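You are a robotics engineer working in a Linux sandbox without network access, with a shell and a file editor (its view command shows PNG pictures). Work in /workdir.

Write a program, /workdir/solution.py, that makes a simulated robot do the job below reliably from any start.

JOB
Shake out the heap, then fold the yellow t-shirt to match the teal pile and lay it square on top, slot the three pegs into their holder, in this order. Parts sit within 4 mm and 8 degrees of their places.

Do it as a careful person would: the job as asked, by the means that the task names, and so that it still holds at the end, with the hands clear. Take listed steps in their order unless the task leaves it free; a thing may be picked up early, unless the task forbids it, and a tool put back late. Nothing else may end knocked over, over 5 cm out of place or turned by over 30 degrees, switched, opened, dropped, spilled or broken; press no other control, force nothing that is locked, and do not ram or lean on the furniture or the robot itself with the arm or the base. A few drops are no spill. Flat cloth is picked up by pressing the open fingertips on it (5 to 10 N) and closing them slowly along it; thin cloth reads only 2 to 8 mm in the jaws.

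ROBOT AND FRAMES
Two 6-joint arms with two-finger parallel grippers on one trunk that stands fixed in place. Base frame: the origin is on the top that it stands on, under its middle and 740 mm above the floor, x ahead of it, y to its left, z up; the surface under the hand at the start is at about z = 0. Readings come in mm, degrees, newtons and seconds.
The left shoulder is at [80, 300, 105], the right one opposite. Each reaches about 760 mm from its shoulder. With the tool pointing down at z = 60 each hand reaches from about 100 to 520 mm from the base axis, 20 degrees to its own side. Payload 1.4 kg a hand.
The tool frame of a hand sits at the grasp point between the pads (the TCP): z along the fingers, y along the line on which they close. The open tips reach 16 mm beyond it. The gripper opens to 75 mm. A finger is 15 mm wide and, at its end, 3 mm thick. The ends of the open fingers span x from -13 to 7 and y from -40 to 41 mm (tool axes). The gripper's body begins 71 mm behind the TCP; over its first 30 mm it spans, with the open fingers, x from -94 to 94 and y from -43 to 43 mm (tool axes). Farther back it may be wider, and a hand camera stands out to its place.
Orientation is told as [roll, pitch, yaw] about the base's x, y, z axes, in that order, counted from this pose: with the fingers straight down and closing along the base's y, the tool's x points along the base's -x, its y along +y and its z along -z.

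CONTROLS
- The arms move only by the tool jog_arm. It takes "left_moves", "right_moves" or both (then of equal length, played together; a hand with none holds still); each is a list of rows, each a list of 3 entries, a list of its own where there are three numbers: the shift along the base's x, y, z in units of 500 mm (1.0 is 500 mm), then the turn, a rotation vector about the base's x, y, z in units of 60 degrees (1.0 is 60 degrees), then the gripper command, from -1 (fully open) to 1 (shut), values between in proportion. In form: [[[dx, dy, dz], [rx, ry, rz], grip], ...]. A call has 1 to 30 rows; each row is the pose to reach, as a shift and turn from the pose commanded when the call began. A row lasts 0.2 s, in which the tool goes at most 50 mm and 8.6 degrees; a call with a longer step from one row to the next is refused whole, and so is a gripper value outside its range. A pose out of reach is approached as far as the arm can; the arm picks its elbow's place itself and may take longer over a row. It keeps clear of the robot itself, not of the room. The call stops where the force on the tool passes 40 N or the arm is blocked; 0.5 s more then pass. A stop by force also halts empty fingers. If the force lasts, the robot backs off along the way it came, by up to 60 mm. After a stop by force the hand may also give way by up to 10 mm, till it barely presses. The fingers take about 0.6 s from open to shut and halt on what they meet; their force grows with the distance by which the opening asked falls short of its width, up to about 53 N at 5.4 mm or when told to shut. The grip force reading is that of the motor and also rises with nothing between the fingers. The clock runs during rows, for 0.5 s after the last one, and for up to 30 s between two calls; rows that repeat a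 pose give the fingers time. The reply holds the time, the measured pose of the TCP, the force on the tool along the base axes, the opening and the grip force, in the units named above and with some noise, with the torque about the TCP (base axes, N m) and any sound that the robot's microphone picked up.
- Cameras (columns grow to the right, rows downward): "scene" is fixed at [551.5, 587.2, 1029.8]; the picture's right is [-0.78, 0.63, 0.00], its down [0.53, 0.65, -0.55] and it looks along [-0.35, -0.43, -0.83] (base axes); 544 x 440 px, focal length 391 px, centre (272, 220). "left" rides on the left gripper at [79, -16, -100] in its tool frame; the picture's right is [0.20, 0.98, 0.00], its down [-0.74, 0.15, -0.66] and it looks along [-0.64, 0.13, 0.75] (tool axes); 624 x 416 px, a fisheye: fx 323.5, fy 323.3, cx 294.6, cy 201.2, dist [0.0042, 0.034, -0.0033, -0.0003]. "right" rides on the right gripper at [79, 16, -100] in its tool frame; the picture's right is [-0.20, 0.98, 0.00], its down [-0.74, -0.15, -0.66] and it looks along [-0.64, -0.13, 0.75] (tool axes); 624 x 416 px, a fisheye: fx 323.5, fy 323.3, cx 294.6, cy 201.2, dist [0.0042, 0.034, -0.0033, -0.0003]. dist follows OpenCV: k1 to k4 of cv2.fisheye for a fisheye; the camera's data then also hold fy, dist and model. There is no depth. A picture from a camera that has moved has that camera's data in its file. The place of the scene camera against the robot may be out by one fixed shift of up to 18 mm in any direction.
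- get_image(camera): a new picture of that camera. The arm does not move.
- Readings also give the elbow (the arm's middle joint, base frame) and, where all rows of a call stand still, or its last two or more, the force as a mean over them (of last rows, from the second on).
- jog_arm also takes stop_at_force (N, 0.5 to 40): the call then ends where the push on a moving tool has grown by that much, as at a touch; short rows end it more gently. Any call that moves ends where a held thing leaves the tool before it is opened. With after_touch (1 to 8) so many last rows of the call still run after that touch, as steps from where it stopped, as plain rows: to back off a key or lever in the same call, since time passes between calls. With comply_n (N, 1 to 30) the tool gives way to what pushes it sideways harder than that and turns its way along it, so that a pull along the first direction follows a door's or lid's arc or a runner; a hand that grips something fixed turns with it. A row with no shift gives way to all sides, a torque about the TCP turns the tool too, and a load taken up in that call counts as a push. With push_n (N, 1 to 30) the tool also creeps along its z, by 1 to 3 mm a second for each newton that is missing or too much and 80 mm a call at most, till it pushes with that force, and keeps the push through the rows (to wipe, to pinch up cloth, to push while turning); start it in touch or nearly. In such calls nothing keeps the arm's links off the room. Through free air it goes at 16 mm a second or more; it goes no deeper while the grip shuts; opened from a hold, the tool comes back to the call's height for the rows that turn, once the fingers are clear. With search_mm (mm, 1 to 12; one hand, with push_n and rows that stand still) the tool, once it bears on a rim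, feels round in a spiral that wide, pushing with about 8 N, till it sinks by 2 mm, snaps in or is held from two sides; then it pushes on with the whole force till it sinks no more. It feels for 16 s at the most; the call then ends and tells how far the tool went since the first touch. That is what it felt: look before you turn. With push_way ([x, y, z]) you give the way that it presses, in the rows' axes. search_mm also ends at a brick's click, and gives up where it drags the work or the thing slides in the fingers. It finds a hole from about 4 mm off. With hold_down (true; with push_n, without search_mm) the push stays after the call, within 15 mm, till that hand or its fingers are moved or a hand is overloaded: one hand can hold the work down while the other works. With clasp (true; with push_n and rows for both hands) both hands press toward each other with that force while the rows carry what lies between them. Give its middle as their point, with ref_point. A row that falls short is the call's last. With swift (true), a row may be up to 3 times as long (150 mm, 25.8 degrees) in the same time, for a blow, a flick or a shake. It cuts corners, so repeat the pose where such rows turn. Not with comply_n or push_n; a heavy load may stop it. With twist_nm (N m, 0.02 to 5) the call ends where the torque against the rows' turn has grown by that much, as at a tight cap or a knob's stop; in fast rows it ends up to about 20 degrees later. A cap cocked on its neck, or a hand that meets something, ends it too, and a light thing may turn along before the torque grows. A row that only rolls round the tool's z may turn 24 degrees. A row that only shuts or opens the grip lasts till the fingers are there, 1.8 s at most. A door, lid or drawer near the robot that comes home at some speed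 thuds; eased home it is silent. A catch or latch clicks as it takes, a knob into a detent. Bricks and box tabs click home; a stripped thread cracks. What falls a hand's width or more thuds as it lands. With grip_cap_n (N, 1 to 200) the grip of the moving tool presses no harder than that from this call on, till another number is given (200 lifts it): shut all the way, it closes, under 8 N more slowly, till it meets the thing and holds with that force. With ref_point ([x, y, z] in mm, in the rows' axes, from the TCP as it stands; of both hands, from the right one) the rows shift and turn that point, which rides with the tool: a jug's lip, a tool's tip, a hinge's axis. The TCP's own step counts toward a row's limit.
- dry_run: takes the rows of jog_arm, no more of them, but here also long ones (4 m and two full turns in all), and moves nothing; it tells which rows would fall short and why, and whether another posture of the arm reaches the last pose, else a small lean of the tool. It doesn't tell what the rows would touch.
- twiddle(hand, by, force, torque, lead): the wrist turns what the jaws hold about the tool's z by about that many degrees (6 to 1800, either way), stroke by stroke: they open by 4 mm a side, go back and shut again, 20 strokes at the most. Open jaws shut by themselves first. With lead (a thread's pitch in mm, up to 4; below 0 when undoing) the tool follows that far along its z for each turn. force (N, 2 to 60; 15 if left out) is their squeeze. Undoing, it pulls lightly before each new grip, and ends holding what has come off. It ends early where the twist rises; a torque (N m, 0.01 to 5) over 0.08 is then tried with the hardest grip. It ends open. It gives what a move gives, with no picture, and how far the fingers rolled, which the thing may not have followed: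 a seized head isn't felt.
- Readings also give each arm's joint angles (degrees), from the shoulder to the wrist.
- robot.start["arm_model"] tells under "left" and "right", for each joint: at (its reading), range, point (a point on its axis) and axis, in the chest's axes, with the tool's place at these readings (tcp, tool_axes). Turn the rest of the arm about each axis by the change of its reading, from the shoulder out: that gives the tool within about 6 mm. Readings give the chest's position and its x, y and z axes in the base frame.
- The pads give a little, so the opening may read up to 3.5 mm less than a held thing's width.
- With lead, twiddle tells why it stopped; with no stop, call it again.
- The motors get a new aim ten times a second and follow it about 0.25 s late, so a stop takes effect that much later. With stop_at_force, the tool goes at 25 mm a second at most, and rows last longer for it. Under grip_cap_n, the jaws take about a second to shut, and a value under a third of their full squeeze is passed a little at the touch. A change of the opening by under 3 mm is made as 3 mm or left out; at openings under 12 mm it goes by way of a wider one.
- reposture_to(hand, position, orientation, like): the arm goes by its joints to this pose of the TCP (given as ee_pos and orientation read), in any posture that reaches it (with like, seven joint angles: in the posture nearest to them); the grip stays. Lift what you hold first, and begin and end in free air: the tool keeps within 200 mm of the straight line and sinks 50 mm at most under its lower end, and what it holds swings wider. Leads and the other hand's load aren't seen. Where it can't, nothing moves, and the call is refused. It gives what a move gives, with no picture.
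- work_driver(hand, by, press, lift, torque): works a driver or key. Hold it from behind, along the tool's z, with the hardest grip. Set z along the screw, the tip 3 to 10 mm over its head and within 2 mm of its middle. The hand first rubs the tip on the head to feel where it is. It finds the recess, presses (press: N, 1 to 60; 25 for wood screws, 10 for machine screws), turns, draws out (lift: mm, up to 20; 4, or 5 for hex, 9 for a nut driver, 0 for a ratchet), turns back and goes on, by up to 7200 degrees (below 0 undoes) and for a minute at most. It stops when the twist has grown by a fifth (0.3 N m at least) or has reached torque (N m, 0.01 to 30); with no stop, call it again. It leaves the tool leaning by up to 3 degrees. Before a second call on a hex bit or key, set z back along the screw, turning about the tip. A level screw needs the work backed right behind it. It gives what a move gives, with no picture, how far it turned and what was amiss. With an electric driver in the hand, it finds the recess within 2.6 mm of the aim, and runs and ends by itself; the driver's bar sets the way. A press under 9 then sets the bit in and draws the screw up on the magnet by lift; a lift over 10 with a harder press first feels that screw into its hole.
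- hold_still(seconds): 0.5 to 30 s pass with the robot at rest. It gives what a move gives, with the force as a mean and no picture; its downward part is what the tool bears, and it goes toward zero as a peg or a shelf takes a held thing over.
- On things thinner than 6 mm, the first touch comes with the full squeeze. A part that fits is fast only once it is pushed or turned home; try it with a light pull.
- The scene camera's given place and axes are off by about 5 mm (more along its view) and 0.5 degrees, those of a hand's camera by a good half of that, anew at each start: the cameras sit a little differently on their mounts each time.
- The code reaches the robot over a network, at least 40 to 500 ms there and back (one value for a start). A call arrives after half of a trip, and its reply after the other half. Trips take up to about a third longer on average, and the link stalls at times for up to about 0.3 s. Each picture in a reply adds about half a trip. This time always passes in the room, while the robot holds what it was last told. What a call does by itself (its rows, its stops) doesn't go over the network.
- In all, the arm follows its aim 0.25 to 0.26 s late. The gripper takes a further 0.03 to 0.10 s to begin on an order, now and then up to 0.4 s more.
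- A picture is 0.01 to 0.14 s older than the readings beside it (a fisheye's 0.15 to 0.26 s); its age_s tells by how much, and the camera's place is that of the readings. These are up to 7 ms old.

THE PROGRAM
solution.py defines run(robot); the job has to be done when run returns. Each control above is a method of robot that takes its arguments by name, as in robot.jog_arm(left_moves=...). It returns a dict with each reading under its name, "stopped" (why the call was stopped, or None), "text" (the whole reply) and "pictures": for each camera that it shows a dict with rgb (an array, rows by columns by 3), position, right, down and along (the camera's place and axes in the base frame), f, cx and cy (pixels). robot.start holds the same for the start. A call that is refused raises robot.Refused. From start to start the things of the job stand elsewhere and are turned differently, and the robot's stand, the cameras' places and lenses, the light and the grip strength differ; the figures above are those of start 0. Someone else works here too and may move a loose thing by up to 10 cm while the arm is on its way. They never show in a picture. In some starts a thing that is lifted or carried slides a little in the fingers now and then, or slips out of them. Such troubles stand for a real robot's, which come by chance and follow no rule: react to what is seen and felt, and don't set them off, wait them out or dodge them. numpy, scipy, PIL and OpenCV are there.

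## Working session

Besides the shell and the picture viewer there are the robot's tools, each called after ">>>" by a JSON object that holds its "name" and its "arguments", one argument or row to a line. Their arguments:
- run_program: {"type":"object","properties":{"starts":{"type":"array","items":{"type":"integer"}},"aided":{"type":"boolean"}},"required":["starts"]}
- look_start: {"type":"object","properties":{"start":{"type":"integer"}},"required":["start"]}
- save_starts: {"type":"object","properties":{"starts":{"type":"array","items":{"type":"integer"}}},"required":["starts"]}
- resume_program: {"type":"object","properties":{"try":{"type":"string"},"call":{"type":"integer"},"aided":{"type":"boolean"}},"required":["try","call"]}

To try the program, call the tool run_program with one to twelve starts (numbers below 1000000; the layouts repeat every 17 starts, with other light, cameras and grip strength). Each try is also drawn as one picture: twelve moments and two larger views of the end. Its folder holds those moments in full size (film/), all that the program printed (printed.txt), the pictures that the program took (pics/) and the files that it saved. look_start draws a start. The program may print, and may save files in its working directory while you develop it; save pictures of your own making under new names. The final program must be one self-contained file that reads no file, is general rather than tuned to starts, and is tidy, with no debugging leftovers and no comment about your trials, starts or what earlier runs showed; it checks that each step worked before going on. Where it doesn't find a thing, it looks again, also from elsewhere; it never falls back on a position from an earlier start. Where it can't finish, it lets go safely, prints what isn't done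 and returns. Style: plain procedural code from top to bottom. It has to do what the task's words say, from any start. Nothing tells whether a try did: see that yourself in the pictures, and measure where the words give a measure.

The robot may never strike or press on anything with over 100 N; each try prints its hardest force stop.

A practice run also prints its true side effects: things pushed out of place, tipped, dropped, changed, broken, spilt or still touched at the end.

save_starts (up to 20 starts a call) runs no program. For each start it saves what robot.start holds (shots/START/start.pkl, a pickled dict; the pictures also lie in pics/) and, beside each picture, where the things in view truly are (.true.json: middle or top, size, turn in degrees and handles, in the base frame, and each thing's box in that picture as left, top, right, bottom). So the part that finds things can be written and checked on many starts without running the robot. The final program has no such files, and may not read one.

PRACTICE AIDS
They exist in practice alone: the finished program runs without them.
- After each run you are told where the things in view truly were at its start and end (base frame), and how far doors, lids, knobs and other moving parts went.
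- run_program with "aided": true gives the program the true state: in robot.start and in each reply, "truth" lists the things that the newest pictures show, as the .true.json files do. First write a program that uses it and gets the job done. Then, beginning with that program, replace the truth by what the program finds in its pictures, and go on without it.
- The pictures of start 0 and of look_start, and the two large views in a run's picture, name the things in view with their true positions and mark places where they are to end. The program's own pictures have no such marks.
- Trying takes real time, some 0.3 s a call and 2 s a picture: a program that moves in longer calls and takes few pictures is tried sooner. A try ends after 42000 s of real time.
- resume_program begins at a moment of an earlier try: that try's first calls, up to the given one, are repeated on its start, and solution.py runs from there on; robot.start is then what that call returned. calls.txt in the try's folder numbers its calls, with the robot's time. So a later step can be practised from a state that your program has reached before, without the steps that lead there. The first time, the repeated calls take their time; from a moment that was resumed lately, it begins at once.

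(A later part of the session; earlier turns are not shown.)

```bash
cd /workdir; cat src/a_arm.py
```

```text
import re
from itertools import product

import cv2
import numpy as np
from scipy.ndimage import map_coordinates
from scipy.optimize import least_squares
from scipy.spatial.transform import Rotation as Rot

HANDS = ("left", "right")
SIDE = {"left": 1, "right": -1}
OTHER = {"left": "right", "right": "left"}
BASE = {"left": np.array([60.0, 300.0]), "right": np.array([60.0, -300.0])}
TOOL_DOWN = np.diag([-1.0, 1.0, -1.0])
TIP = np.array([-3.0, 0.0, 16.0])  # middle of the fingertips, in the tool frame
WRIST_TO_TIP = TIP + [43.5, 0, 166.5]
UP = np.array([0.0, 0.0, 1.0])
AHEAD = np.array([1.0, 0.0])
JOINT_RANGE = np.array([[-140, -84, 28, -83, -83, -113], [140, 114, 168, 83, 83, 113]])
# Balls that stand for the left arm (the right one mirrors y): link, centre in the link's frame, radius.
BALLS = np.array([
    [0, 0, 0, 137, 64], [0, 0, -10, 262, 58], [1, 0, -5, 70, 39], [1, 0, -5, 125, 25], [1, 0, -7, 180, 24],
    [1, -5, -19, 265, 22], [2, 0, -25, 49, 20], [2, -78, 0, 79, 30], [2, -35, 0, 79, 25], [3, 7, -13, 36, 20],
    [4, 8, 0, -83, 30], [4, -82, -38, -92, 14], [4, -88, 35, -92, 12], [4, 81, -23, -135, 14],
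    [4, 70, 26, -98, 10], [4, -45, 0, -100, 25], [4, 3, 0, -10, 14]])
RADII = BALLS[:, 4]
ALONG_EDGE = (1, 0.12, 0.12)  # cloth bends freely about the fingertips' edge, the tool's x
SAME_SLOPE = ((0.15, 1, 0.15), (0.15, 1, 0.15), (0.15, 13, 0.15))  # the jaws close as steeply as asked
SAME_FACING = ((0.2, 0.1, 0.1), (0.5, 8, 0.5), (0.2, 0.1, 0.1))  # what hangs from the jaws keeps facing the robot
# Usual errors and their spread: of the six joints and the hand's droop (degrees), then of a camera's mount
# (shifts in mm, turns in degrees).
ARM_ERRORS = np.array([[0, 0.2, 0.3, 0.9, 0, 0, 1.3, 0, 0, 0, 0, 0, 0],
                       [1.3, 0.5, 0.6, 1.8, 1.7, 2, 0.3, 1.5, 1.5, 1.5, 0.3, 0.3, 0.3]])
SCENE_ERRORS = np.array([[0, 0, 0, 0, 0, 0], [10, 10, 10, 0.4, 0.4, 0.5]])
ERRORS = {"left": ARM_ERRORS, "right": ARM_ERRORS, "scene": SCENE_ERRORS}

state = {}  # the robot, its newest readings and their errors, the openings asked of the jaws and what they pinch


class Setback(Exception):
    """A step did not work out."""


TROUBLE = (Setback, ValueError, IndexError)  # the last two arise where a picture shows too little of a thing


# ---------------------------------------------------------------- geometry

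def unit(v):
    v = np.asarray(v, float)
    return v / (np.linalg.norm(v) + 1e-12)


def at(p, z):
    return np.array([p[0], p[1], z], float)


def left_of(d):
    return np.array([-d[1], d[0]])


def angle(d):
    return np.degrees(np.arctan2(d[1], d[0]))


def heading(degrees):
    return np.array([np.cos(np.radians(degrees)), np.sin(np.radians(degrees))])


def turn(axis, degrees):
    """Rotations about one axis."""
    return Rot.from_rotvec(np.multiply.outer(np.radians(degrees), unit(axis))).as_matrix()


def tilt(lean):
    """Turn that leans the fingertips along `lean`, by its length in degrees."""
    return turn([lean[1], -lean[0], 0], np.hypot(*lean))


def tool(yaw, lean=(0, 0)):
    return tilt(lean) @ turn(UP, yaw) @ TOOL_DOWN


def axes_from(x, z):
    """Tool axes with this x, and z as near to the given one as that allows."""
    x = unit(x)
    z = unit(z - x * (x @ z))
    return np.column_stack([x, np.cross(z, x), z])


def turn_by(degrees):
    """The rotation with this rotation vector."""
    return cv2.Rodrigues(np.radians(degrees))[0]


def turn_between(Ra, Rb):
    return np.degrees(Rot.from_matrix(Rb @ Ra.T).as_rotvec())


def between(a, b, t):
    """The pose a share t of the way from a to b. A pose is (place of the fingertips, tool axes as columns)."""
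    return a[0] + (b[0] - a[0]) * t, turn_by(turn_between(a[1], b[1]) * t) @ a[1]


# ---------------------------------------------------------------- arm model

def joints(hand, p, R):
    """Joint angles for a pose or a stack of poses. Beyond reach the elbow bends backward."""
    wrist = p - R @ WRIST_TO_TIP - at(BASE[hand], 105)
    swing = np.arctan2(wrist[..., 1], wrist[..., 0])
    cos, sin = np.cos(swing)[..., None], np.sin(swing)[..., None]
    out, left, up = cos * R[..., 0, :] + sin * R[..., 1, :], cos * R[..., 1, :] - sin * R[..., 0, :], R[..., 2, :]
    pitch = np.arctan2(out[..., 2], up[..., 2]) % (2 * np.pi)
    r = np.hypot(wrist[..., 0], wrist[..., 1]) - 20 - 73.9 * np.sin(pitch)
    h = wrist[..., 2] - 73.9 * np.cos(pitch)
    c = (r * r + h * h - 264 ** 2 - 252.2 ** 2) / (2 * 264 * 252.2)
    bend = np.arccos(np.clip(c, -1, 1)) - np.maximum(0, c - 1)
    shoulder = np.arctan2(r, h) - np.arctan2(252.2 * np.sin(bend), 264 + 252.2 * np.cos(bend))
    elbow = bend + np.radians(13.77)
    x = out * np.cos(pitch)[..., None] - up * np.sin(pitch)[..., None]
    return np.degrees(np.stack([swing, shoulder, elbow, pitch - shoulder - elbow,
                                np.arcsin(np.clip(left[..., 2], -1, 1)), np.arctan2(-x[..., 1], x[..., 0])], -1))


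def frames(hand, q):
    """Origins and axes of the links for a stack of joint angles; the last one is the tool's pose."""
    x, y, z = np.eye(3)
    swing = turn(z, q[:, 0])
    upper, fore, wrist = [swing @ turn(y, a) for a in (q[:, 1], q[:, 1:3].sum(1) - 13.77, q[:, 1:4].sum(1))]
    neck = wrist @ turn(x, -q[:, 4])
    axes = [upper, fore, wrist, neck, neck @ turn(z, q[:, 5])]
    steps = [at(BASE[hand], 105) + 20 * swing @ x, 264 * upper @ z, 252.2 * fore @ z, 73.9 * wrist @ z,
             axes[4] @ WRIST_TO_TIP]
    return np.cumsum(steps, 0), np.array(axes)


def twists(hand, p, R, point):
    """How a point on the hand shifts and turns for one degree of each joint, and of the hand's droop."""
    origins, axes = [part[:, 0] for part in frames(hand, joints(hand, p, R)[None])]
    lines = np.array([UP, *[axes[0][:, 1]] * 3, -axes[2][:, 0], R[:, 2], np.cross(UP, R[:, 2])])
    pivots = np.array([at(BASE[hand], 0), *origins[[0, 1, 2, 3, 3, 2]]])
    return np.hstack([np.radians(np.cross(lines, point - pivots)), lines])


def trued(hand, p, R, sign=1):
    """The true pose for a read one, or with a sign of -1 the other way round."""
    twist = sign * state["errors"][hand][:7] @ twists(hand, p, R, p)
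    return p + twist[:3], turn_by(twist[3:]) @ R


def balls(hand, q):
    """Centres of the arm's balls, for each row of joint angles."""
    origins, axes = frames(hand, np.atleast_2d(q))
    link = BALLS[:, 0]
    return np.swapaxes(origins[link], 0, 1) + np.einsum("bnij,bj->nbi", axes[link], BALLS[:, 1:4] * [1, SIDE[hand], 1])


def gap(a, b):
    """Least distance between two arms, given by their balls."""
    return (np.linalg.norm(a[:, :, None] - b[:, None], axis=-1) - RADII[:, None] - RADII).min((1, 2))


def strain(hand, q, other, floor):
    """By how much postures break the joints' ranges or come too near the arm's own axis, the table,
    the trunk or the other arm."""
    own = balls(hand, q)
    shoulder, elbow, pitch = np.radians([q[:, 1], q[:, 1:3].sum(1) - 13.77, q[:, 1:4].sum(1)])
    excess = [
        (12 - 264 * np.sin(shoulder) - 252.2 * np.sin(elbow) - 73.9 * np.sin(pitch)) / 4,
        np.maximum(JOINT_RANGE[0] - q, q - JOINT_RANGE[1]).max(1),
        np.minimum(q[:, 2] - 123, q[:, 2] + 0.35 * q[:, 3] - 146),
        (50 - q[:, 2]) / 12,
        (floor + 6 + RADII - own[..., 2])[:, :-1].max(1),
        (58 + RADII - np.linalg.norm(own[..., :2], axis=-1)).max(1),
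        (105 + RADII - np.linalg.norm(own - at(BASE[OTHER[hand]], 50), axis=-1)).max(1),
        np.zeros(len(q)) if other is None else (40 - gap(own, other)) / 2]
    return (np.maximum(0, excess) ** 2).sum(0)


def plan(wishes, care=1, floor=0, before=None):
    """Tool axes, as near to each hand's wish as the arms can take them.

    A wish is (places, axes). `care` weighs the errors of the axes' components (base axes by tool axes);
    `before` holds the poses just before, to whose joint angles the new ones keep close.
    """
    dice = np.random.default_rng(0)
    best = {h: (before or wishes)[h][1] for h in wishes}
    arms = {h: None if h in wishes else balls(h, joints(h, *pose(h))) for h in HANDS}
    total = {}
    for spread in (30, 22, 15, 10, 6, 3, 1.5):
        for h, (places, wish) in wishes.items():
            turns = Rot.from_rotvec(dice.normal(0, spread, (120 if before else 500, 3)), degrees=True).as_matrix()
            R = np.concatenate([[best[h], wish], turns @ best[h]])
            cost = ((R - wish) ** 2 * care).sum((1, 2))
            for p in np.atleast_2d(places):
                q = joints(h, p, R)
                cost += strain(h, q, arms[OTHER[h]], floor) / 30 + (np.maximum(0, abs(q[:, 4]) - 55) / 50) ** 2
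            if before:
                cost += (((q - joints(h, *before[h])) / 55) ** 4).sum(1)
            best[h], arms[h], total[h] = R[cost.argmin()], balls(h, q[cost.argmin()]), cost.min()
    return best, sum(total.values())


def planned(stations, care, floor=0):
    """Stations (dicts of the hands' wished poses), cut short and given axes that the arms can take."""
    done = [{h: pose(h) for h in stations[0]}]
    for a, b in zip(done[:1] + list(stations), stations):
        count = 1 + int(max(max(np.linalg.norm(b[h][0] - a[h][0]) / 70,
                                np.linalg.norm(turn_between(a[h][1], b[h][1])) / 25) for h in b))
        for t in np.linspace(0, 1, count + 1)[1:]:
            wishes = {h: between(a[h], b[h], t) for h in b}
            axes, cost = plan(wishes, care, floor, done[-1])
            done.append({h: (wishes[h][0], axes[h]) for h in b})
            trace(done[-1], wishes, cost)  #dbg
    return done[1:]


# ---------------------------------------------------------------- moving

def reading(hand, name):
    return state["readings"][hand + "_" + name]


def read_pose(hand):
    R = Rot.from_euler("xyz", reading(hand, "orientation"), degrees=True).as_matrix() @ TOOL_DOWN
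    return np.array(reading(hand, "ee_pos"), float) + R @ TIP, R


def pose(hand):
    return trued(hand, *read_pose(hand))


def rows_between(a, b, step, degrees):
    """How many rows of at most this step and turn lie between two stations (dicts of the hands' poses)."""
    return max(max(np.linalg.norm(b[h][0] - b[h][1] @ TIP - a[h][0] + a[h][1] @ TIP) / step,
                   np.linalg.norm(turn_between(a[h][1], b[h][1])) / degrees) for h in a)


def play(rows, **options):
    """Play each hand's rows of (place, axes, opening); tells why they were stopped, if they were.

    A row that an arm cannot take ends a call. The next call then leads on to the row behind it.
    """
    origin, pace = {h: pose(h) for h in rows}, 3 if options.get("swift") else 1
    while all(rows.values()):
        lead = int(rows_between(origin, {h: own[0] for h, own in rows.items()}, 47 * pace, 8 * pace))
        call = {h: [*[(*between(origin[h], own[0], (k + 1) / (lead + 1)), own[0][2]) for k in range(lead)], *own][:30]
                for h, own in rows.items()}
        moves = {}
        for hand, own in call.items():
            p0, R0 = trued(hand, *origin[hand], -1)
            moves[hand + "_moves"] = []
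            for place, axes, opening in own:
                p, R = trued(hand, place, axes, -1)
                moves[hand + "_moves"].append([((p - R @ TIP - p0 + R0 @ TIP) / 500).tolist(),
                                               (turn_between(R0, R) / 60).tolist(),
                                               float(np.clip(1 - opening / 37.5, -1, 1))])
                state["opening"][hand] = opening
        try:
            reply = state["readings"] = state["robot"].jog_arm(**moves, **options)
        except state["robot"].Refused as refusal:
            state["readings"] = state["robot"].hold_still(seconds=0.5)
            log('REFUSED', refusal)  #dbg
            return str(refusal)
        note(call)  #dbg
        if reply["stopped"]:
            return reply["stopped"]
        short = re.search(r"out of reach.*?row (\d+)", reply["text"])
        origin = {h: pose(h) if short else call[h][-1][:2] for h in rows}
        rows = {h: own[max(1, (int(short[1]) if short else 30) - lead):] for h, own in rows.items()}
    return None


def go(*stations, step=44, opening=None, wait=0, rest=0, **options):
    """Straight moves through stations (dicts of the hands' poses), in rows of at most `step` mm,
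    with `wait` rows at the first station and `rest` rows at the last."""
    path = [{h: pose(h) for h in stations[0]}, *stations]
    degrees = 20 if options.get("swift") else 7.5
    total = np.cumsum([0] + [1e-6 + rows_between(a, b, step, degrees) for a, b in zip(path, path[1:])])
    marks = np.interp(np.linspace(0, total[-1], int(total[-1]) + 2)[1:], total, np.arange(len(path)))
    rows = {h: [] for h in path[0]}
    for mark in sorted([*marks, *[1] * wait, *[marks[-1]] * rest]):
        i = min(int(mark), len(path) - 2)
        for h, own in rows.items():
            own.append((*between(path[i][h], path[i + 1][h], mark - i),
                        state["opening"][h] if opening is None else opening))
    return play(rows, **options)


def shifted(hands, shift):
    """The hands' poses, moved by one shift."""
    return {h: (pose(h)[0] + shift, pose(h)[1]) for h in hands}


def fly(goals, above=120, opening=None):
    """Quick moves of empty hands by their joints at a safe height, one after the other where they would meet."""
    ends = [{h: pose(h) for h in goals}, goals]
    if max(np.linalg.norm((goals[h][0] - pose(h)[0])[:2]) + np.linalg.norm(turn_between(goals[h][1], pose(h)[1]))
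           for h in goals) < 50:
        return go(goals, opening=opening, rest=1)
    raised = []
    for end in ends:
        wishes = {h: (at(p, max(p[2], above)), R) for h, (p, R) in end.items()}
        axes = plan(wishes, floor=above - 40)[0]
        raised.append({h: (wishes[h][0], axes[h]) for h in goals})
    first, last = [{h: joints(h, *end.get(h, pose(h))) for h in HANDS} for end in raised]
    t = np.linspace(0, 1, 25)
    routes = []
    for share, lead in ((1, "left"), (0.7, "left"), (0.7, "right"), (0.5, "left"), (0.5, "right")):
        q = {h: first[h] + np.outer(np.clip((t if h == lead else t - 1 + share) / share, 0, 1), last[h] - first[h])
             for h in HANDS}
        routes.append((sum(strain(h, q[h], balls(OTHER[h], q[OTHER[h]]), 0).max() for h in goals) - 40 * share, q))
    log('  fly', [round(r[0]) for r in routes])  #dbg
    tools = {h: [part[-1] for part in frames(h, q)] for h, q in min(routes, key=lambda r: r[0])[1].items()}
    middle = [{h: (at(tools[h][0][i], max(tools[h][0][i][2], above)), tools[h][1][i]) for h in goals}
              for i in range(len(t))]
    return go(*middle, goals, step=100, opening=opening, rest=1, swift=True)


def park(centre=(340, 0), radius=260, hands=HANDS):
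    """Put the arms where they hide least of a patch of the table from the scene camera."""
    eye = np.array(state["robot"].start["pictures"]["scene"]["position"], float)
    spots = np.array([at(centre + r * radius * heading(a), 0) for r in (0.5, 1) for a in range(0, 360, 15)])
    sight = (eye - spots) / np.linalg.norm(eye - spots, axis=1)[:, None]
    goals = {}
    for hand in hands:
        options = []
        for swing, r in product((70, 100, 130), (250, 380)):
            out = heading(SIDE[hand] * swing)
            goal = at(BASE[hand] + r * out, 150), tool(angle(out), out * 12)
            miss = np.linalg.norm(np.cross(balls(hand, joints(hand, *goal))[0, :, None] - spots, sight), axis=-1)
            options.append(((miss < np.maximum(RADII, 45)[:, None] + 25).any(0).sum() + swing / 100 + r / 1000, goal))
        goals[hand] = min(options, key=lambda o: o[0])[1]
    fly(goals, above=140)
```

```bash
cd /workdir; cat src/b_see.py
```

```text
# ---------------------------------------------------------------- seeing

def look(camera):
    """A new picture, with the camera's pose corrected for the errors known so far."""
    reply = state["robot"].get_image(camera=camera)
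    picture = reply["pictures"][camera]
    eye, effects = np.array(picture["position"], float), np.eye(6)
    if camera in HANDS:
        p, R = read_pose(camera)
        effects = np.vstack([twists(camera, p, R, eye), np.kron(np.eye(2), R.T)])
    twist = state["errors"][camera] @ effects
    axes = {name: turn_by(twist[3:]) @ picture[name] for name in ("right", "down", "along")}
    picture = dict(picture, position=eye + twist[:3], effects=effects, **axes)
    keep(camera, reply, picture)  #dbg
    return picture


def project(picture, points):
    axes = np.array([picture["right"], picture["down"], picture["along"]], float)
    q = (points - picture["position"]) @ axes.T
    if "dist" in picture:
        r = np.hypot(q[..., 0], q[..., 1]) + 1e-9
        theta = np.arctan2(r, q[..., 2])
        scale = theta * np.polyval(list(picture["dist"])[::-1] + [1], theta ** 2) / r
    else:
        scale = 1 / np.maximum(q[..., 2], 1)
    return (picture["cx"] + picture["f"] * q[..., 0] * scale,
            picture["cy"] + picture.get("fy", picture["f"]) * q[..., 1] * scale)


def grid(centre, half, step, along=AHEAD):
    """Places on the table, row by row along `along`; `half` is the half length and half width."""
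    s, t = np.meshgrid(*[np.arange(-v, v + step / 2, step) for v in np.broadcast_to(half, 2)], indexing="ij")
    return np.asarray(centre[:2], float) + s[..., None] * along + t[..., None] * left_of(along)


def sample(picture, points):
    """The picture's colours at a grid of points; black where it does not show them."""
    u, v = project(picture, points)
    smooth = cv2.GaussianBlur(np.asarray(picture["rgb"], np.float32), (0, 0), 0.6)
    return cv2.remap(smooth, u.astype(np.float32), v.astype(np.float32), cv2.INTER_LINEAR)


def top_view(picture, places, z):
    return sample(picture, np.dstack([places, np.full(places.shape[:2], float(z))]))


def disc(pixels):
    return cv2.getStructuringElement(cv2.MORPH_ELLIPSE, (int(pixels) | 1, int(pixels) | 1))


def morph(mask, operation, pixels):
    return cv2.morphologyEx(mask.astype(np.uint8), operation, disc(pixels)) > 0


def yellowness(view):
    r, g, b = view[..., 0], view[..., 1], view[..., 2]
    return np.where(r > g - 12, (g - b - 0.7 * (r - g)) / (g + 60), 0)


def yellow(view, step, least=0.11):
    """Yellow cloth, with the narrow highlights on it that the camera shows as white."""
    cloth = yellowness(view) > np.where(view[..., 2] < view[..., 1] / 2, 0.11, least)
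    white = (view[..., :2].min(-1) > 246) & ~cloth
    narrow = white & ~morph(morph(white, cv2.MORPH_OPEN, 24 / step), cv2.MORPH_DILATE, 16 / step)
    return cloth | (narrow & morph(cloth, cv2.MORPH_DILATE, 20 / step))


def deep_yellow(view, step):
    """The same, without the pale wood of the board under the pile."""
    return yellow(view, step, 0.165)


def teal(view, step):
    r, g, b = view[..., 0], view[..., 1], view[..., 2]
    return (g - r > 0.13 * (g + 40)) & (b - r > 0.72 * (g - r))


def pieces(mask, places, weight=1.0):
    """The places of each connected part of a mask, holes included; the weightiest comes first."""
    step = np.linalg.norm(places[0, 1] - places[0, 0])
    mask, weight, found = morph(mask, cv2.MORPH_OPEN, 4 / step), np.broadcast_to(weight, mask.shape), []
    for outline in cv2.findContours(mask.astype(np.uint8), cv2.RETR_EXTERNAL, cv2.CHAIN_APPROX_NONE)[0]:
        if cv2.contourArea(outline) * step ** 2 > 120:
            found.append(cv2.drawContours(np.zeros(mask.shape, np.uint8), [outline], -1, 1, -1) > 0)
    return [places[inside] for inside in sorted(found, key=lambda inside: -weight[inside].sum())]


def patches(picture, colour, centre, half, step, heights):
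    """Points of the table under each thing of a colour that fills these heights; the largest comes first."""
    places = grid(centre, half, step)
    views = [top_view(picture, places, z) for z in heights]
    weight = np.clip(yellowness(views[0]) - 0.15, 0.001, 0.1) if colour is yellow else 1.0
    return pieces(np.all([colour(view, step) for view in views], 0), places, weight)


def in_view(picture, hand, places, z):
    """Which places a hand's picture shows, clear of its own fingers."""
    p, R = pose(hand)
    free = np.zeros(np.shape(picture["rgb"]), np.float32)
    free[2:-90, 2:-2] = 1
    for side in (1, -1):
        corners = [(x, side * (reading(hand, "grip_width") / 2 + y), depth) for depth, width, thickness in
                   ((2, 10, 5), (-35, 15, 12), (-75, 22, 28)) for x in (-width, width) for y in (-4, thickness)]
        pixels = np.column_stack(project(picture, p + np.array(corners) @ R.T)).astype(np.int32)
        cv2.fillConvexPoly(free, cv2.convexHull(pixels), (0, 0, 0))
    return top_view(dict(picture, rgb=free), places, z)[..., 0] > 0.99


def raster(points, centre, half, step, along=AHEAD):
    """Which cells of a grid hold points."""
    mask = np.zeros(grid(centre, half, step).shape[:2], bool)
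    cells = np.int32(np.floor(((points - centre[:2]) @ np.column_stack([along, left_of(along)]) + half) / step + 0.51))
    cells = cells[((cells >= 0) & (cells < mask.shape)).all(1)]
    mask[cells[:, 0], cells[:, 1]] = True
    return mask


def offset(picture, hand, colour, heights, outline, p, guess):
    """By how much a hand's picture shows a known outline shifted around p, and how well the two agree then."""
    step, half, reach = 2.5, 100, 45
    places = grid(p + guess, half, step)
    seen = np.all([colour(top_view(picture, places, z), step) for z in heights], 0)
    weight = np.exp(-((places - p - guess) ** 2).sum(-1) / 2 / 55 ** 2)
    weight *= np.all([in_view(picture, hand, places, z) for z in heights], 0)
    known = raster(outline, p, half + reach, step)
    agreed = cv2.matchTemplate(np.float32(2 * known - 1), np.float32((2 * seen - 1) * weight), cv2.TM_CCORR)
    agreed /= weight.sum() + 1
    shifts = -grid((0, 0), reach, step)
    best = np.unravel_index((agreed - (shifts ** 2).sum(-1) / 150 ** 2).argmax(), agreed.shape)
    return guess + shifts[best], agreed[best] * ((seen * weight).sum() > 0.015 * weight.sum())


def footprint(*search):
    return (patches(*search) + [np.zeros((0, 2))])[0]


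def nearby(points, p, radius):
    return points[np.linalg.norm(points - p[:2], axis=1) < radius]


def tip_of(points, out):
    reach = points @ out
    return points[reach > reach.max() - 3].mean(0)


def corner_of(points, side, end):
    """Where a thing's side and end meet; `side` and `end` point outward, at right angles."""
    p = tip_of(points, unit(side + end))
    for _ in range(2):
        back, inward = (p - points) @ end, (p - points) @ side
        along_side = points[(back > 12) & (back < 36)]
        along_end = points[(inward > 6) & (inward < 32)]
        if min(len(along_side), len(along_end)) < 10:
            break
        p = side * np.percentile(along_side @ side, 99) + end * np.percentile(along_end @ end, 99)
    return p


def farthest_pair(points):
    hull = cv2.convexHull(points.astype(np.float32))[:, 0].astype(float)
    apart = np.linalg.norm(hull[:, None] - hull, axis=-1)
    return hull[list(np.unravel_index(apart.argmax(), apart.shape))]


def box_of(points, toward=AHEAD):
    """Middle, axis (the one nearest to `toward`), length and width of the tightest box."""
    centre, _, degrees = cv2.minAreaRect(points.astype(np.float32))
    axis = max((heading(degrees + k) for k in (0, 90, 180, 270)), key=lambda d: d @ toward)
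    return np.array(centre), axis, np.ptp(points @ axis), np.ptp(points @ left_of(axis))


def see_shirt(thick=6):
    """The shirt's footprint in the scene camera, with the arms out of the way."""
    park()
    points = footprint(look("scene"), yellow, (350, 60), (300, 560), 2, (thick / 2,))
    if len(points) < 2000:
        raise Setback("the yellow shirt is not in sight")
    return points


def camera_mount(hand):
    """Where the hand's camera sits, and its axes (right, down, along) as rows, in the tool frame."""
    picture, (p, R) = state["readings"]["pictures"][hand], read_pose(hand)
    return R.T @ (picture["position"] - p), np.array([picture[name] for name in ("right", "down", "along")]) @ R


def look_down(hand, target, height, roll=0, beside=False):
    """A picture from as nearly straight above `target` as the hand's camera gets, with the wrist rolled
    by about so many degrees. The target shows between the open fingers, or beside the nearly shut ones."""
    mount, axes = state["mount"][hand]
    sight, out = unit(([0.7, -0.18, 1] if beside else [0, -0.15, 1]) @ axes), unit(target[:2] - BASE[hand])
    other = balls(OTHER[hand], joints(OTHER[hand], *pose(OTHER[hand])))
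    options = []
    for back, aside in product(range(-80, 400, 40), (0, -60, 60)):
        eye = target + at(left_of(out) * aside - out * back, height)
        R = turn(target - eye, np.arange(0, 360, 10)) @ Rot.align_vectors([unit(target - eye)], [sight])[0].as_matrix()
        p = eye - R @ mount
        q = joints(hand, p, R)
        cost = np.hypot(back, aside) + 0.3 * abs(q[:, 5] - roll) + 10 * strain(hand, q, other, 60)
        options.append((cost.min(), p[cost.argmin()], R[cost.argmin()]))
    _, p, R = min(options, key=lambda o: o[0])
    fly({hand: (p, R)}, above=min(170, p[2]), opening=13 if beside else 75)
    go(shifted([hand], 0))
    return look(hand)


def sharpened(points):
    """The shirt's footprint from the scene camera, corrected wherever the right hand's camera sees it from above."""
    centre, z = box_of(points)[0], 8
    picture, places, rough = look_down("right", at(centre, z), 330), grid(centre, 280, 2), raster(points, centre, 280, 2)
    close = yellow(top_view(picture, places, z), 2) & morph(rough, cv2.MORPH_DILATE, 41)
    found = pieces(np.where(in_view(picture, "right", places, z), close, rough), places)
    if not found or len(found[0]) < 0.6 * len(points):
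        raise Setback("the cloth is not where it was seen")
    return found[0]


def see_folded(colour, centre, z):
    """The footprint of a folded shirt as the right hand sees it from high above, and that picture."""
    picture = look_down("right", at(centre, z), 400, beside=True)
    points = footprint(picture, colour, centre, 200, 2, (z,))
    if len(points) < 5000:
        raise Setback("the cloth is not where it was seen")
    return points, picture


def outline_of(points, centre, axis):
    """How far a folded shirt's edges lie from a centre, ahead along the axis, left, behind and right;
    and by how much anything sticks out beyond each."""
    edges, tips = [], []
    for out in (axis, left_of(axis), -axis, -left_of(axis)):
        s, bands = (points - centre) @ out, np.round((points - centre) @ left_of(out) / 8)
        profile = [s[bands == band].max() for band in np.unique(bands)]
        edges.append(np.percentile(profile, 65))
        tips.append(max(profile))
    return np.array(edges), np.subtract(tips, edges)


def neckline(picture, hand, centre, half, opening, z):
    """How clearly a hand's picture shows the front collar's arc, open toward `opening`, and where."""
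    places = grid(centre, np.add(half, 70), 1, opening)
    view = top_view(picture, places, z)
    cloth = morph(yellow(view, 1) & in_view(picture, hand, places, z), cv2.MORPH_ERODE, 9)
    shade = np.log(view[..., 1] + view[..., 2] + 20)
    s, t = np.mgrid[-12:13, -12:13]
    scores = []
    for depth in (42, 54, 66):
        lines = []
        for u in np.linspace(-0.9, 0.9, 11):
            normal = unit([1, -2 * u * depth / 55])
            across, along = (s * normal[0] + t * normal[1]) / 1.3, (s * normal[1] - t * normal[0]) / 4.5
            kernel = (across ** 2 - 1) * np.exp(-(across ** 2 + along ** 2) / 2)
            dark = cv2.dilate(cv2.filter2D(shade, -1, kernel - kernel.mean()) * cloth, disc(7))
            lines.append(np.roll(dark, (-round(depth * u * u), -round(55 * u)), (0, 1))[70:-70, 70:-70])
        scores.append(np.percentile(lines, 25, axis=0))
    score = np.max(scores, 0)
    return score.max(), places[70:-70, 70:-70][np.unravel_index(score.argmax(), score.shape)]


# ---------------------------------------------------------------- calibrating

EDGE_HEIGHT = 4  # of the outline of a flat shirt
# Views of the flat shirt: aim (from the hem, and toward the hand's side), the camera's height, the wrist's roll.
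VIEWS = ((30, 110, 190, -70), (30, -110, 210, 70), (380, 110, 190, 70), (380, -110, 190, -70),
         (200, 0, 330, 0), (60, 0, 230, 0))


def on_table(eye, sights):
    return eye + sights * (EDGE_HEIGHT - eye[2]) / sights[:, 2:]


def shirt_edge(picture, hand, centre):
    """Lines of sight to the shirt's outline in a hand's picture."""
    places = grid(centre, 330, 1.5)
    cloth = raster(footprint(picture, yellow, centre, 330, 1.5, (EDGE_HEIGHT,)), centre, 330, 1.5)
    edge = morph(cloth, cv2.MORPH_GRADIENT, 3) & morph(in_view(picture, hand, places, EDGE_HEIGHT), cv2.MORPH_ERODE, 9)
    sights = np.column_stack([places[edge], np.full(edge.sum(), EDGE_HEIGHT)])[::9] - picture["position"]
    return sights[-sights[:, 2] > 0.5 * np.linalg.norm(sights, axis=1)]


def fit_errors(outline, eye, views):
    """Further errors of the arms and cameras with which the hands' views of the shirt's edge fall on its outline
    as the scene camera shows it from `eye`, and the median distance that is left."""
    centre = outline.mean(0)
    inside = np.uint8(raster(outline, centre, 400, 2))
    distance = cv2.distanceTransform(1 - inside, cv2.DIST_L2, 0) - cv2.distanceTransform(inside, cv2.DIST_L2, 0)
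    distance = 2 * cv2.GaussianBlur(np.float64(distance - 0.5 * np.sign(distance)), (0, 0), 1.5)

    def errors_of(x):
        return {name: part * ERRORS[name][1] for name, part in zip(ERRORS, np.split(x[1:], [13, 26]))}

    def distances(x):
        errors, places = errors_of(x), []
        for hand, picture, sights in views:
            twist = errors[hand] @ picture["effects"]
            places.append(on_table(picture["position"] + twist[:3], sights @ turn_by(twist[3:]).T))
        seen = on_table(eye, (np.vstack(places) - eye - errors["scene"][:3]) @ turn_by(errors["scene"][3:]))
        return map_coordinates(distance, (seen[:, :2] - centre + 400).T / 2, order=1, mode="nearest") - 3 * x[0]

    x = np.zeros(33)
    for limit in (40, 12, 5):
        x = least_squares(lambda x: np.append(limit * np.tanh(distances(x) / limit) / 7, x), x, max_nfev=15).x
    log('  calibrated', 'grow', (3 * x[0]).round(1), 'left', np.percentile(abs(distances(x)), [50, 80, 95]).round(1), len(distances(x)))  #dbg
    return errors_of(x), np.median(abs(distances(x)))


def calibrate(hem, along):
    """Find the errors of the arms and cameras from views of the flat shirt's corners in many postures."""
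    park()
    scene, views = look("scene"), []
    outline = footprint(scene, yellow, hem + along * 200, 400, 2, (EDGE_HEIGHT,))
    for hand in HANDS:
        for s, t, height, roll in VIEWS:
            target = hem + along * s + left_of(along) * t * SIDE[hand]
            picture = look_down(hand, at(target, 0), height, roll * SIDE[hand])
            views.append((hand, picture, shirt_edge(picture, hand, hem + along * 200)))
        park()
    errors, left = fit_errors(outline, scene["position"], views)
    if left > 4:
        raise Setback("the cameras do not agree on where the shirt lies")
    state.update(errors={name: state["errors"][name] + errors[name] for name in errors}, calibrated=True)
    log('  errors', {k: v.round(1).tolist() for k, v in state['errors'].items()})  #dbg
```

```bash
cd /workdir; cat src/c_cloth.py
```

```text
# ---------------------------------------------------------------- holding cloth

HOVER = 55  # how far the hand stands back to look at what it is to pinch


def held(hand):
    return state["opening"][hand] == 0 and reading(hand, "grip_width") > 0.3


def spot(outline, p, inward, depth, camera=None, floor=0):
    """A place to pinch, `depth` mm in from the point p on the edge of the cloth that covers `outline`.

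    `camera` is the side on which the hand's camera is to be, if it matters; `floor` is the height of what
    the cloth lies on.
    """
    return {"outline": outline, "seen": p, "inward": unit(inward), "depth": depth, "camera": camera, "floor": floor}


def edge_spot(outline, corner, side, end, back, depth, slant=0, camera=None):
    """On the edge that faces `side`, `back` mm from its corner with the edge that faces `end`;
    the pinch goes in by `slant` degrees askew, toward the diagonal."""
    return spot(outline, corner - end * back, -heading(slant) @ [side, end], depth, camera)


def pinch_axes(spots, slope, before=None):
    """Tool axes for closing across each edge, with the inner fingertip raised by `slope` degrees."""
    options = []
    for turns in product((0, 180), repeat=len(spots)):
        wishes = {}
        for (h, s), extra in zip(spots.items(), turns):
            R = tool(angle(s["inward"]) + 90 + extra, s["inward"] * slope)
            if s["camera"] is None or R[:2, 0] @ s["camera"] > 0:
                wishes[h] = np.array([at(s["p"] - R[:2, 2] * HOVER / 2, HOVER), at(s["p"] - s["inward"] * 4, 8),
                                      at(s["p"] + s["inward"] * s["depth"], 3)]) + UP * s["floor"], R
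        if len(wishes) == len(spots):
            options.append(plan(wishes, SAME_SLOPE, before=before))
    axes, cost = min(options, key=lambda o: o[1])
    trace({h: (at(s['p'], 3), axes[h]) for h, s in spots.items()}, None, cost)  #dbg
    return axes


def jaws(s, R):
    """The line from the outer to the inner fingertip for a pinch at this spot."""
    across = R[:, 1] * np.sign(R[:2, 1] @ s["inward"])
    return across * min(75, (s["depth"] + 14) / np.hypot(*across[:2]))


def sag(R):
    """How much lower than their middle the fingertips' corners are as the tool pitches."""
    return 10 * abs(R[2, 0])


def over(spots, axes, height, back=0):
    """Poses with the lower fingertip this high over each spot."""
    poses = {}
    for h, s in spots.items():
        R, line = axes[h], jaws(s, axes[h])
        middle = s["p"] + s["inward"] * s["depth"] - line[:2] / 2 - R[:2, 2] * back
        poses[h] = at(middle, s["floor"] + height + abs(line[2]) / 2 + sag(R)), R
    return poses


def correct(hand, s, thick):
    """Find a spot in its hand's picture: first the outline around it, then the very edge."""
    picture, heights = look(hand), (s["floor"] + thick / 2,)
    shift, agreed = offset(picture, hand, yellow, heights, s["outline"], s["seen"], s["p"] - s["seen"])
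    log('  refine', hand, s['seen'].round(), 'guess', (s['p'] - s['seen']).round(), 'shift', shift.round(), 'agreed', round(float(agreed), 2))  #dbg
    if agreed < 0.65:
        raise Setback("the cloth is not where it was seen")
    places = grid(s["seen"] + shift, (12, 6), 1, s["inward"])
    rows = yellow(top_view(picture, places, heights[0]), 1).mean(1) > 0.4
    if rows.any() and in_view(picture, hand, places[:rows.argmax() + 1], heights[0]).mean() > 0.7:
        s["seen"] = s["seen"] + s["inward"] * (rows.argmax() - 12)
        log('    snap', rows.argmax() - 12)  #dbg
    s["p"], s["camera"] = s["seen"] + shift, pose(hand)[1][:2, 0]


def aim(spots, thick, slope, above):
    """Bring the open hands over the spots and correct these by the hands' cameras; gives the tool axes."""
    axes = pinch_axes(spots, slope)
    for _ in range(3):
        state["opening"].update({h: np.linalg.norm(jaws(s, axes[h])) for h, s in spots.items()})
        fly(over(spots, axes, HOVER, HOVER / 2), above)
        before = {h: s["p"] for h, s in spots.items()}
        for h, s in spots.items():
            correct(h, s, thick)
        moved = max(np.linalg.norm(s["p"] - before[h]) for h, s in spots.items())
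        if moved > 5:
            axes = pinch_axes(spots, slope, {h: (at(s["p"], s["floor"]), axes[h]) for h, s in spots.items()})
        if moved < 30:
            break
    return axes


def pinch(spots, thick, slope, above, wait):
    """Set one fingertip inside each edge and sweep the edge against it with the other."""
    axes = aim(spots, thick, slope, above)
    go(over(spots, axes, thick + 16), over(spots, axes, 2), step=24)
    rows = {}
    for h, s in spots.items():
        (p, R), line = pose(h), jaws(s, axes[h])
        closing = line * [1, 1, -np.sign(line[2])] / 2
        rows[h] = [(p + closing * (1 - share), R, state["opening"][h] * share)
                   for share in (*[1] * wait, 0.8, 0.6, 0.4, 0.2, 0, 0)]
    play(rows, push_n=7, push_way=[0, 0, -1])
    state["grip"].update({h: dict(s, pose=pose(h)) for h, s in spots.items()})


def take(spots, thick=6, slope=6, above=110, least=0.8):
    """Pinch the cloth at these spots, deeper where a hand gets less than `least` mm of it."""
    spots = {h: dict(s, p=s["seen"]) for h, s in spots.items()}
    for attempt in range(3):
        pinch(spots, thick, slope, above, 4 + 3 * attempt)
        spots = {h: dict(s, depth=s["depth"] + 7) for h, s in spots.items()
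                 if not (least if attempt < 2 else 0.3) < reading(h, "grip_width") < 14}
        if not spots:
            return
        log('MISS', list(spots))  #dbg
        let_go({h: -s["inward"] * 20 for h, s in spots.items()})
    raise Setback("the fingers do not get hold of the cloth")


def carry(stations, care=ALONG_EDGE, floor=0, **options):
    """Move with cloth in the hands and check that it is still there; after a stop, cut on to later stations."""
    route = planned(stations, care, floor)
    for attempt in range(4):
        stopped = go(*route, **options)
        if not all(held(h) for h in route[0]):
            raise Setback("the cloth slipped from the fingers")
        away = [max(np.linalg.norm(p - pose(h)[0]) for h, (p, _) in station.items()) for station in route]
        if not stopped or (attempt and away[-1] < 40):
            return
        route = route[min(np.argmin(away) + attempt, len(route) - 1):]
    raise Setback("the arm was stopped: " + stopped)


def let_go(sweeps, gap=16):
    """Open the hands and brush the pinched edges flat, each along its sweep."""
    raised = {h: (pose(h)[0] + UP * abs(pose(h)[1][2, 1]) * gap / 2, pose(h)[1]) for h in sweeps}
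    route = planned([{h: (p + at(sweeps[h] * share, rise), R) for h, (p, R) in raised.items()}
                     for share, rise in ((1, 4), (1.3, 60))], 1)
    state["opening"].update({h: reading(h, "grip_width") + gap for h in sweeps})
    go(raised, *route, step=28, wait=3)


def draw_out(hand):
    """Lift the cloth that one hand holds, shake it loose and draw it out across the free table."""
    def over_table(share, z):
        return {hand: (np.array([330, 75 + SIDE[hand] * 220 * share, z]), tool(0))}

    park(hands=[OTHER[hand]])
    go(*planned([{hand: (at(pose(hand)[0], 430), pose(hand)[1])}, over_table(0, 450)], 0.3))
    p, R = pose(hand)
    play({hand: [(p - UP * drop, R, 0) for drop in (0, 70, 0, 70, 0)]}, swift=True)
    go(*planned([over_table(*place) for place in ((-0.9, 430), (-0.5, 250), (0.4, 80), (1, 20))], 0.3))
    let_go({hand: np.array([0, SIDE[hand] * 20])}, 30)


def put_down():
    """Let go with both hands; cloth that is in the air is laid on the table first."""
    lifting = [h for h in HANDS if held(h) and pose(h)[0][2] > 45][-1:]
    others = [h for h in HANDS if h not in lifting and state["opening"][h] < 30]
    if others:
        let_go({h: np.zeros(2) for h in others}, 30)
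    for hand in lifting:
        draw_out(hand)


def span():
    return np.linalg.norm(pose("left")[0] - pose("right")[0])


def midpoint():
    return (pose("left")[0] + pose("right")[0])[:2] / 2


def facing():
    """The heading at right angles to the line between the hands."""
    return angle(-left_of(pose("left")[0] - pose("right")[0]))


def tension():
    across = unit(pose("left")[0] - pose("right")[0])
    return (np.array(reading("right", "wrist_force")) - reading("left", "wrist_force")) @ across / 2


def follow(hand, rotation, lean=(0, 0)):
    """Tool axes that keep the fingertips' edge along the pinched cloth, turned by `rotation` since the pinch,
    and lean as near to the given way as that allows."""
    grip = state["grip"][hand]
    edge = at(left_of(grip["inward"]), 0)
    return axes_from(rotation @ edge * np.sign(edge @ grip["pose"][1][:, 0]), tool(0, lean)[:, 2])


def leaning(hand):
    z = pose(hand)[1][:, 2]
    return unit(z[:2]) * np.degrees(np.arccos(-z[2]))


def pair(centre, z, yaw):
    """Both hands as far apart as they pinched, about a centre, and turned with the cloth to face `yaw`."""
    left, right = [state["grip"][h]["pose"][0] for h in HANDS]
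    line, half = at(left_of(heading(yaw)), 0), np.linalg.norm(left - right) / 2 + 2
    swing = turn(UP, angle(line) - angle(left - right))
    return {h: (at(centre, z) + SIDE[h] * half * line, follow(h, swing)) for h in HANDS}


def fold(goals, out, rise, lean, brush):
    """Turn the held cloth over, like a page, and let go of it at each hand's goal; `out` points from the fold
    toward the hands. These roll with the cloth and end with their tips leaning toward it by `lean` degrees."""
    hinge = at(left_of(out), 0)
    inward = {h: (turn(hinge, 180) @ at(state["grip"][h]["inward"], 0))[:2] for h in goals}
    stations = [{} for _ in range(10)]
    for h, goal in goals.items():
        start = pose(h)[0]
        height = rise * np.linalg.norm(goal - start) / 2 + 10
        log('  fold', h, 'start', start.round(), 'goal', goal.round())  #dbg
        for station, t in zip(stations, np.linspace(0.1, 1, 10)):
            station[h] = (start + (goal - start) * (1 - np.cos(np.pi * t)) / 2 + UP * height * np.sin(np.pi * t),
                          follow(h, turn(hinge, -180 * t), leaning(h) * (1 - t) + inward[h] * lean * t))
    carry(stations, step=34)
    let_go({h: -brush * inward[h] for h in goals})
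```

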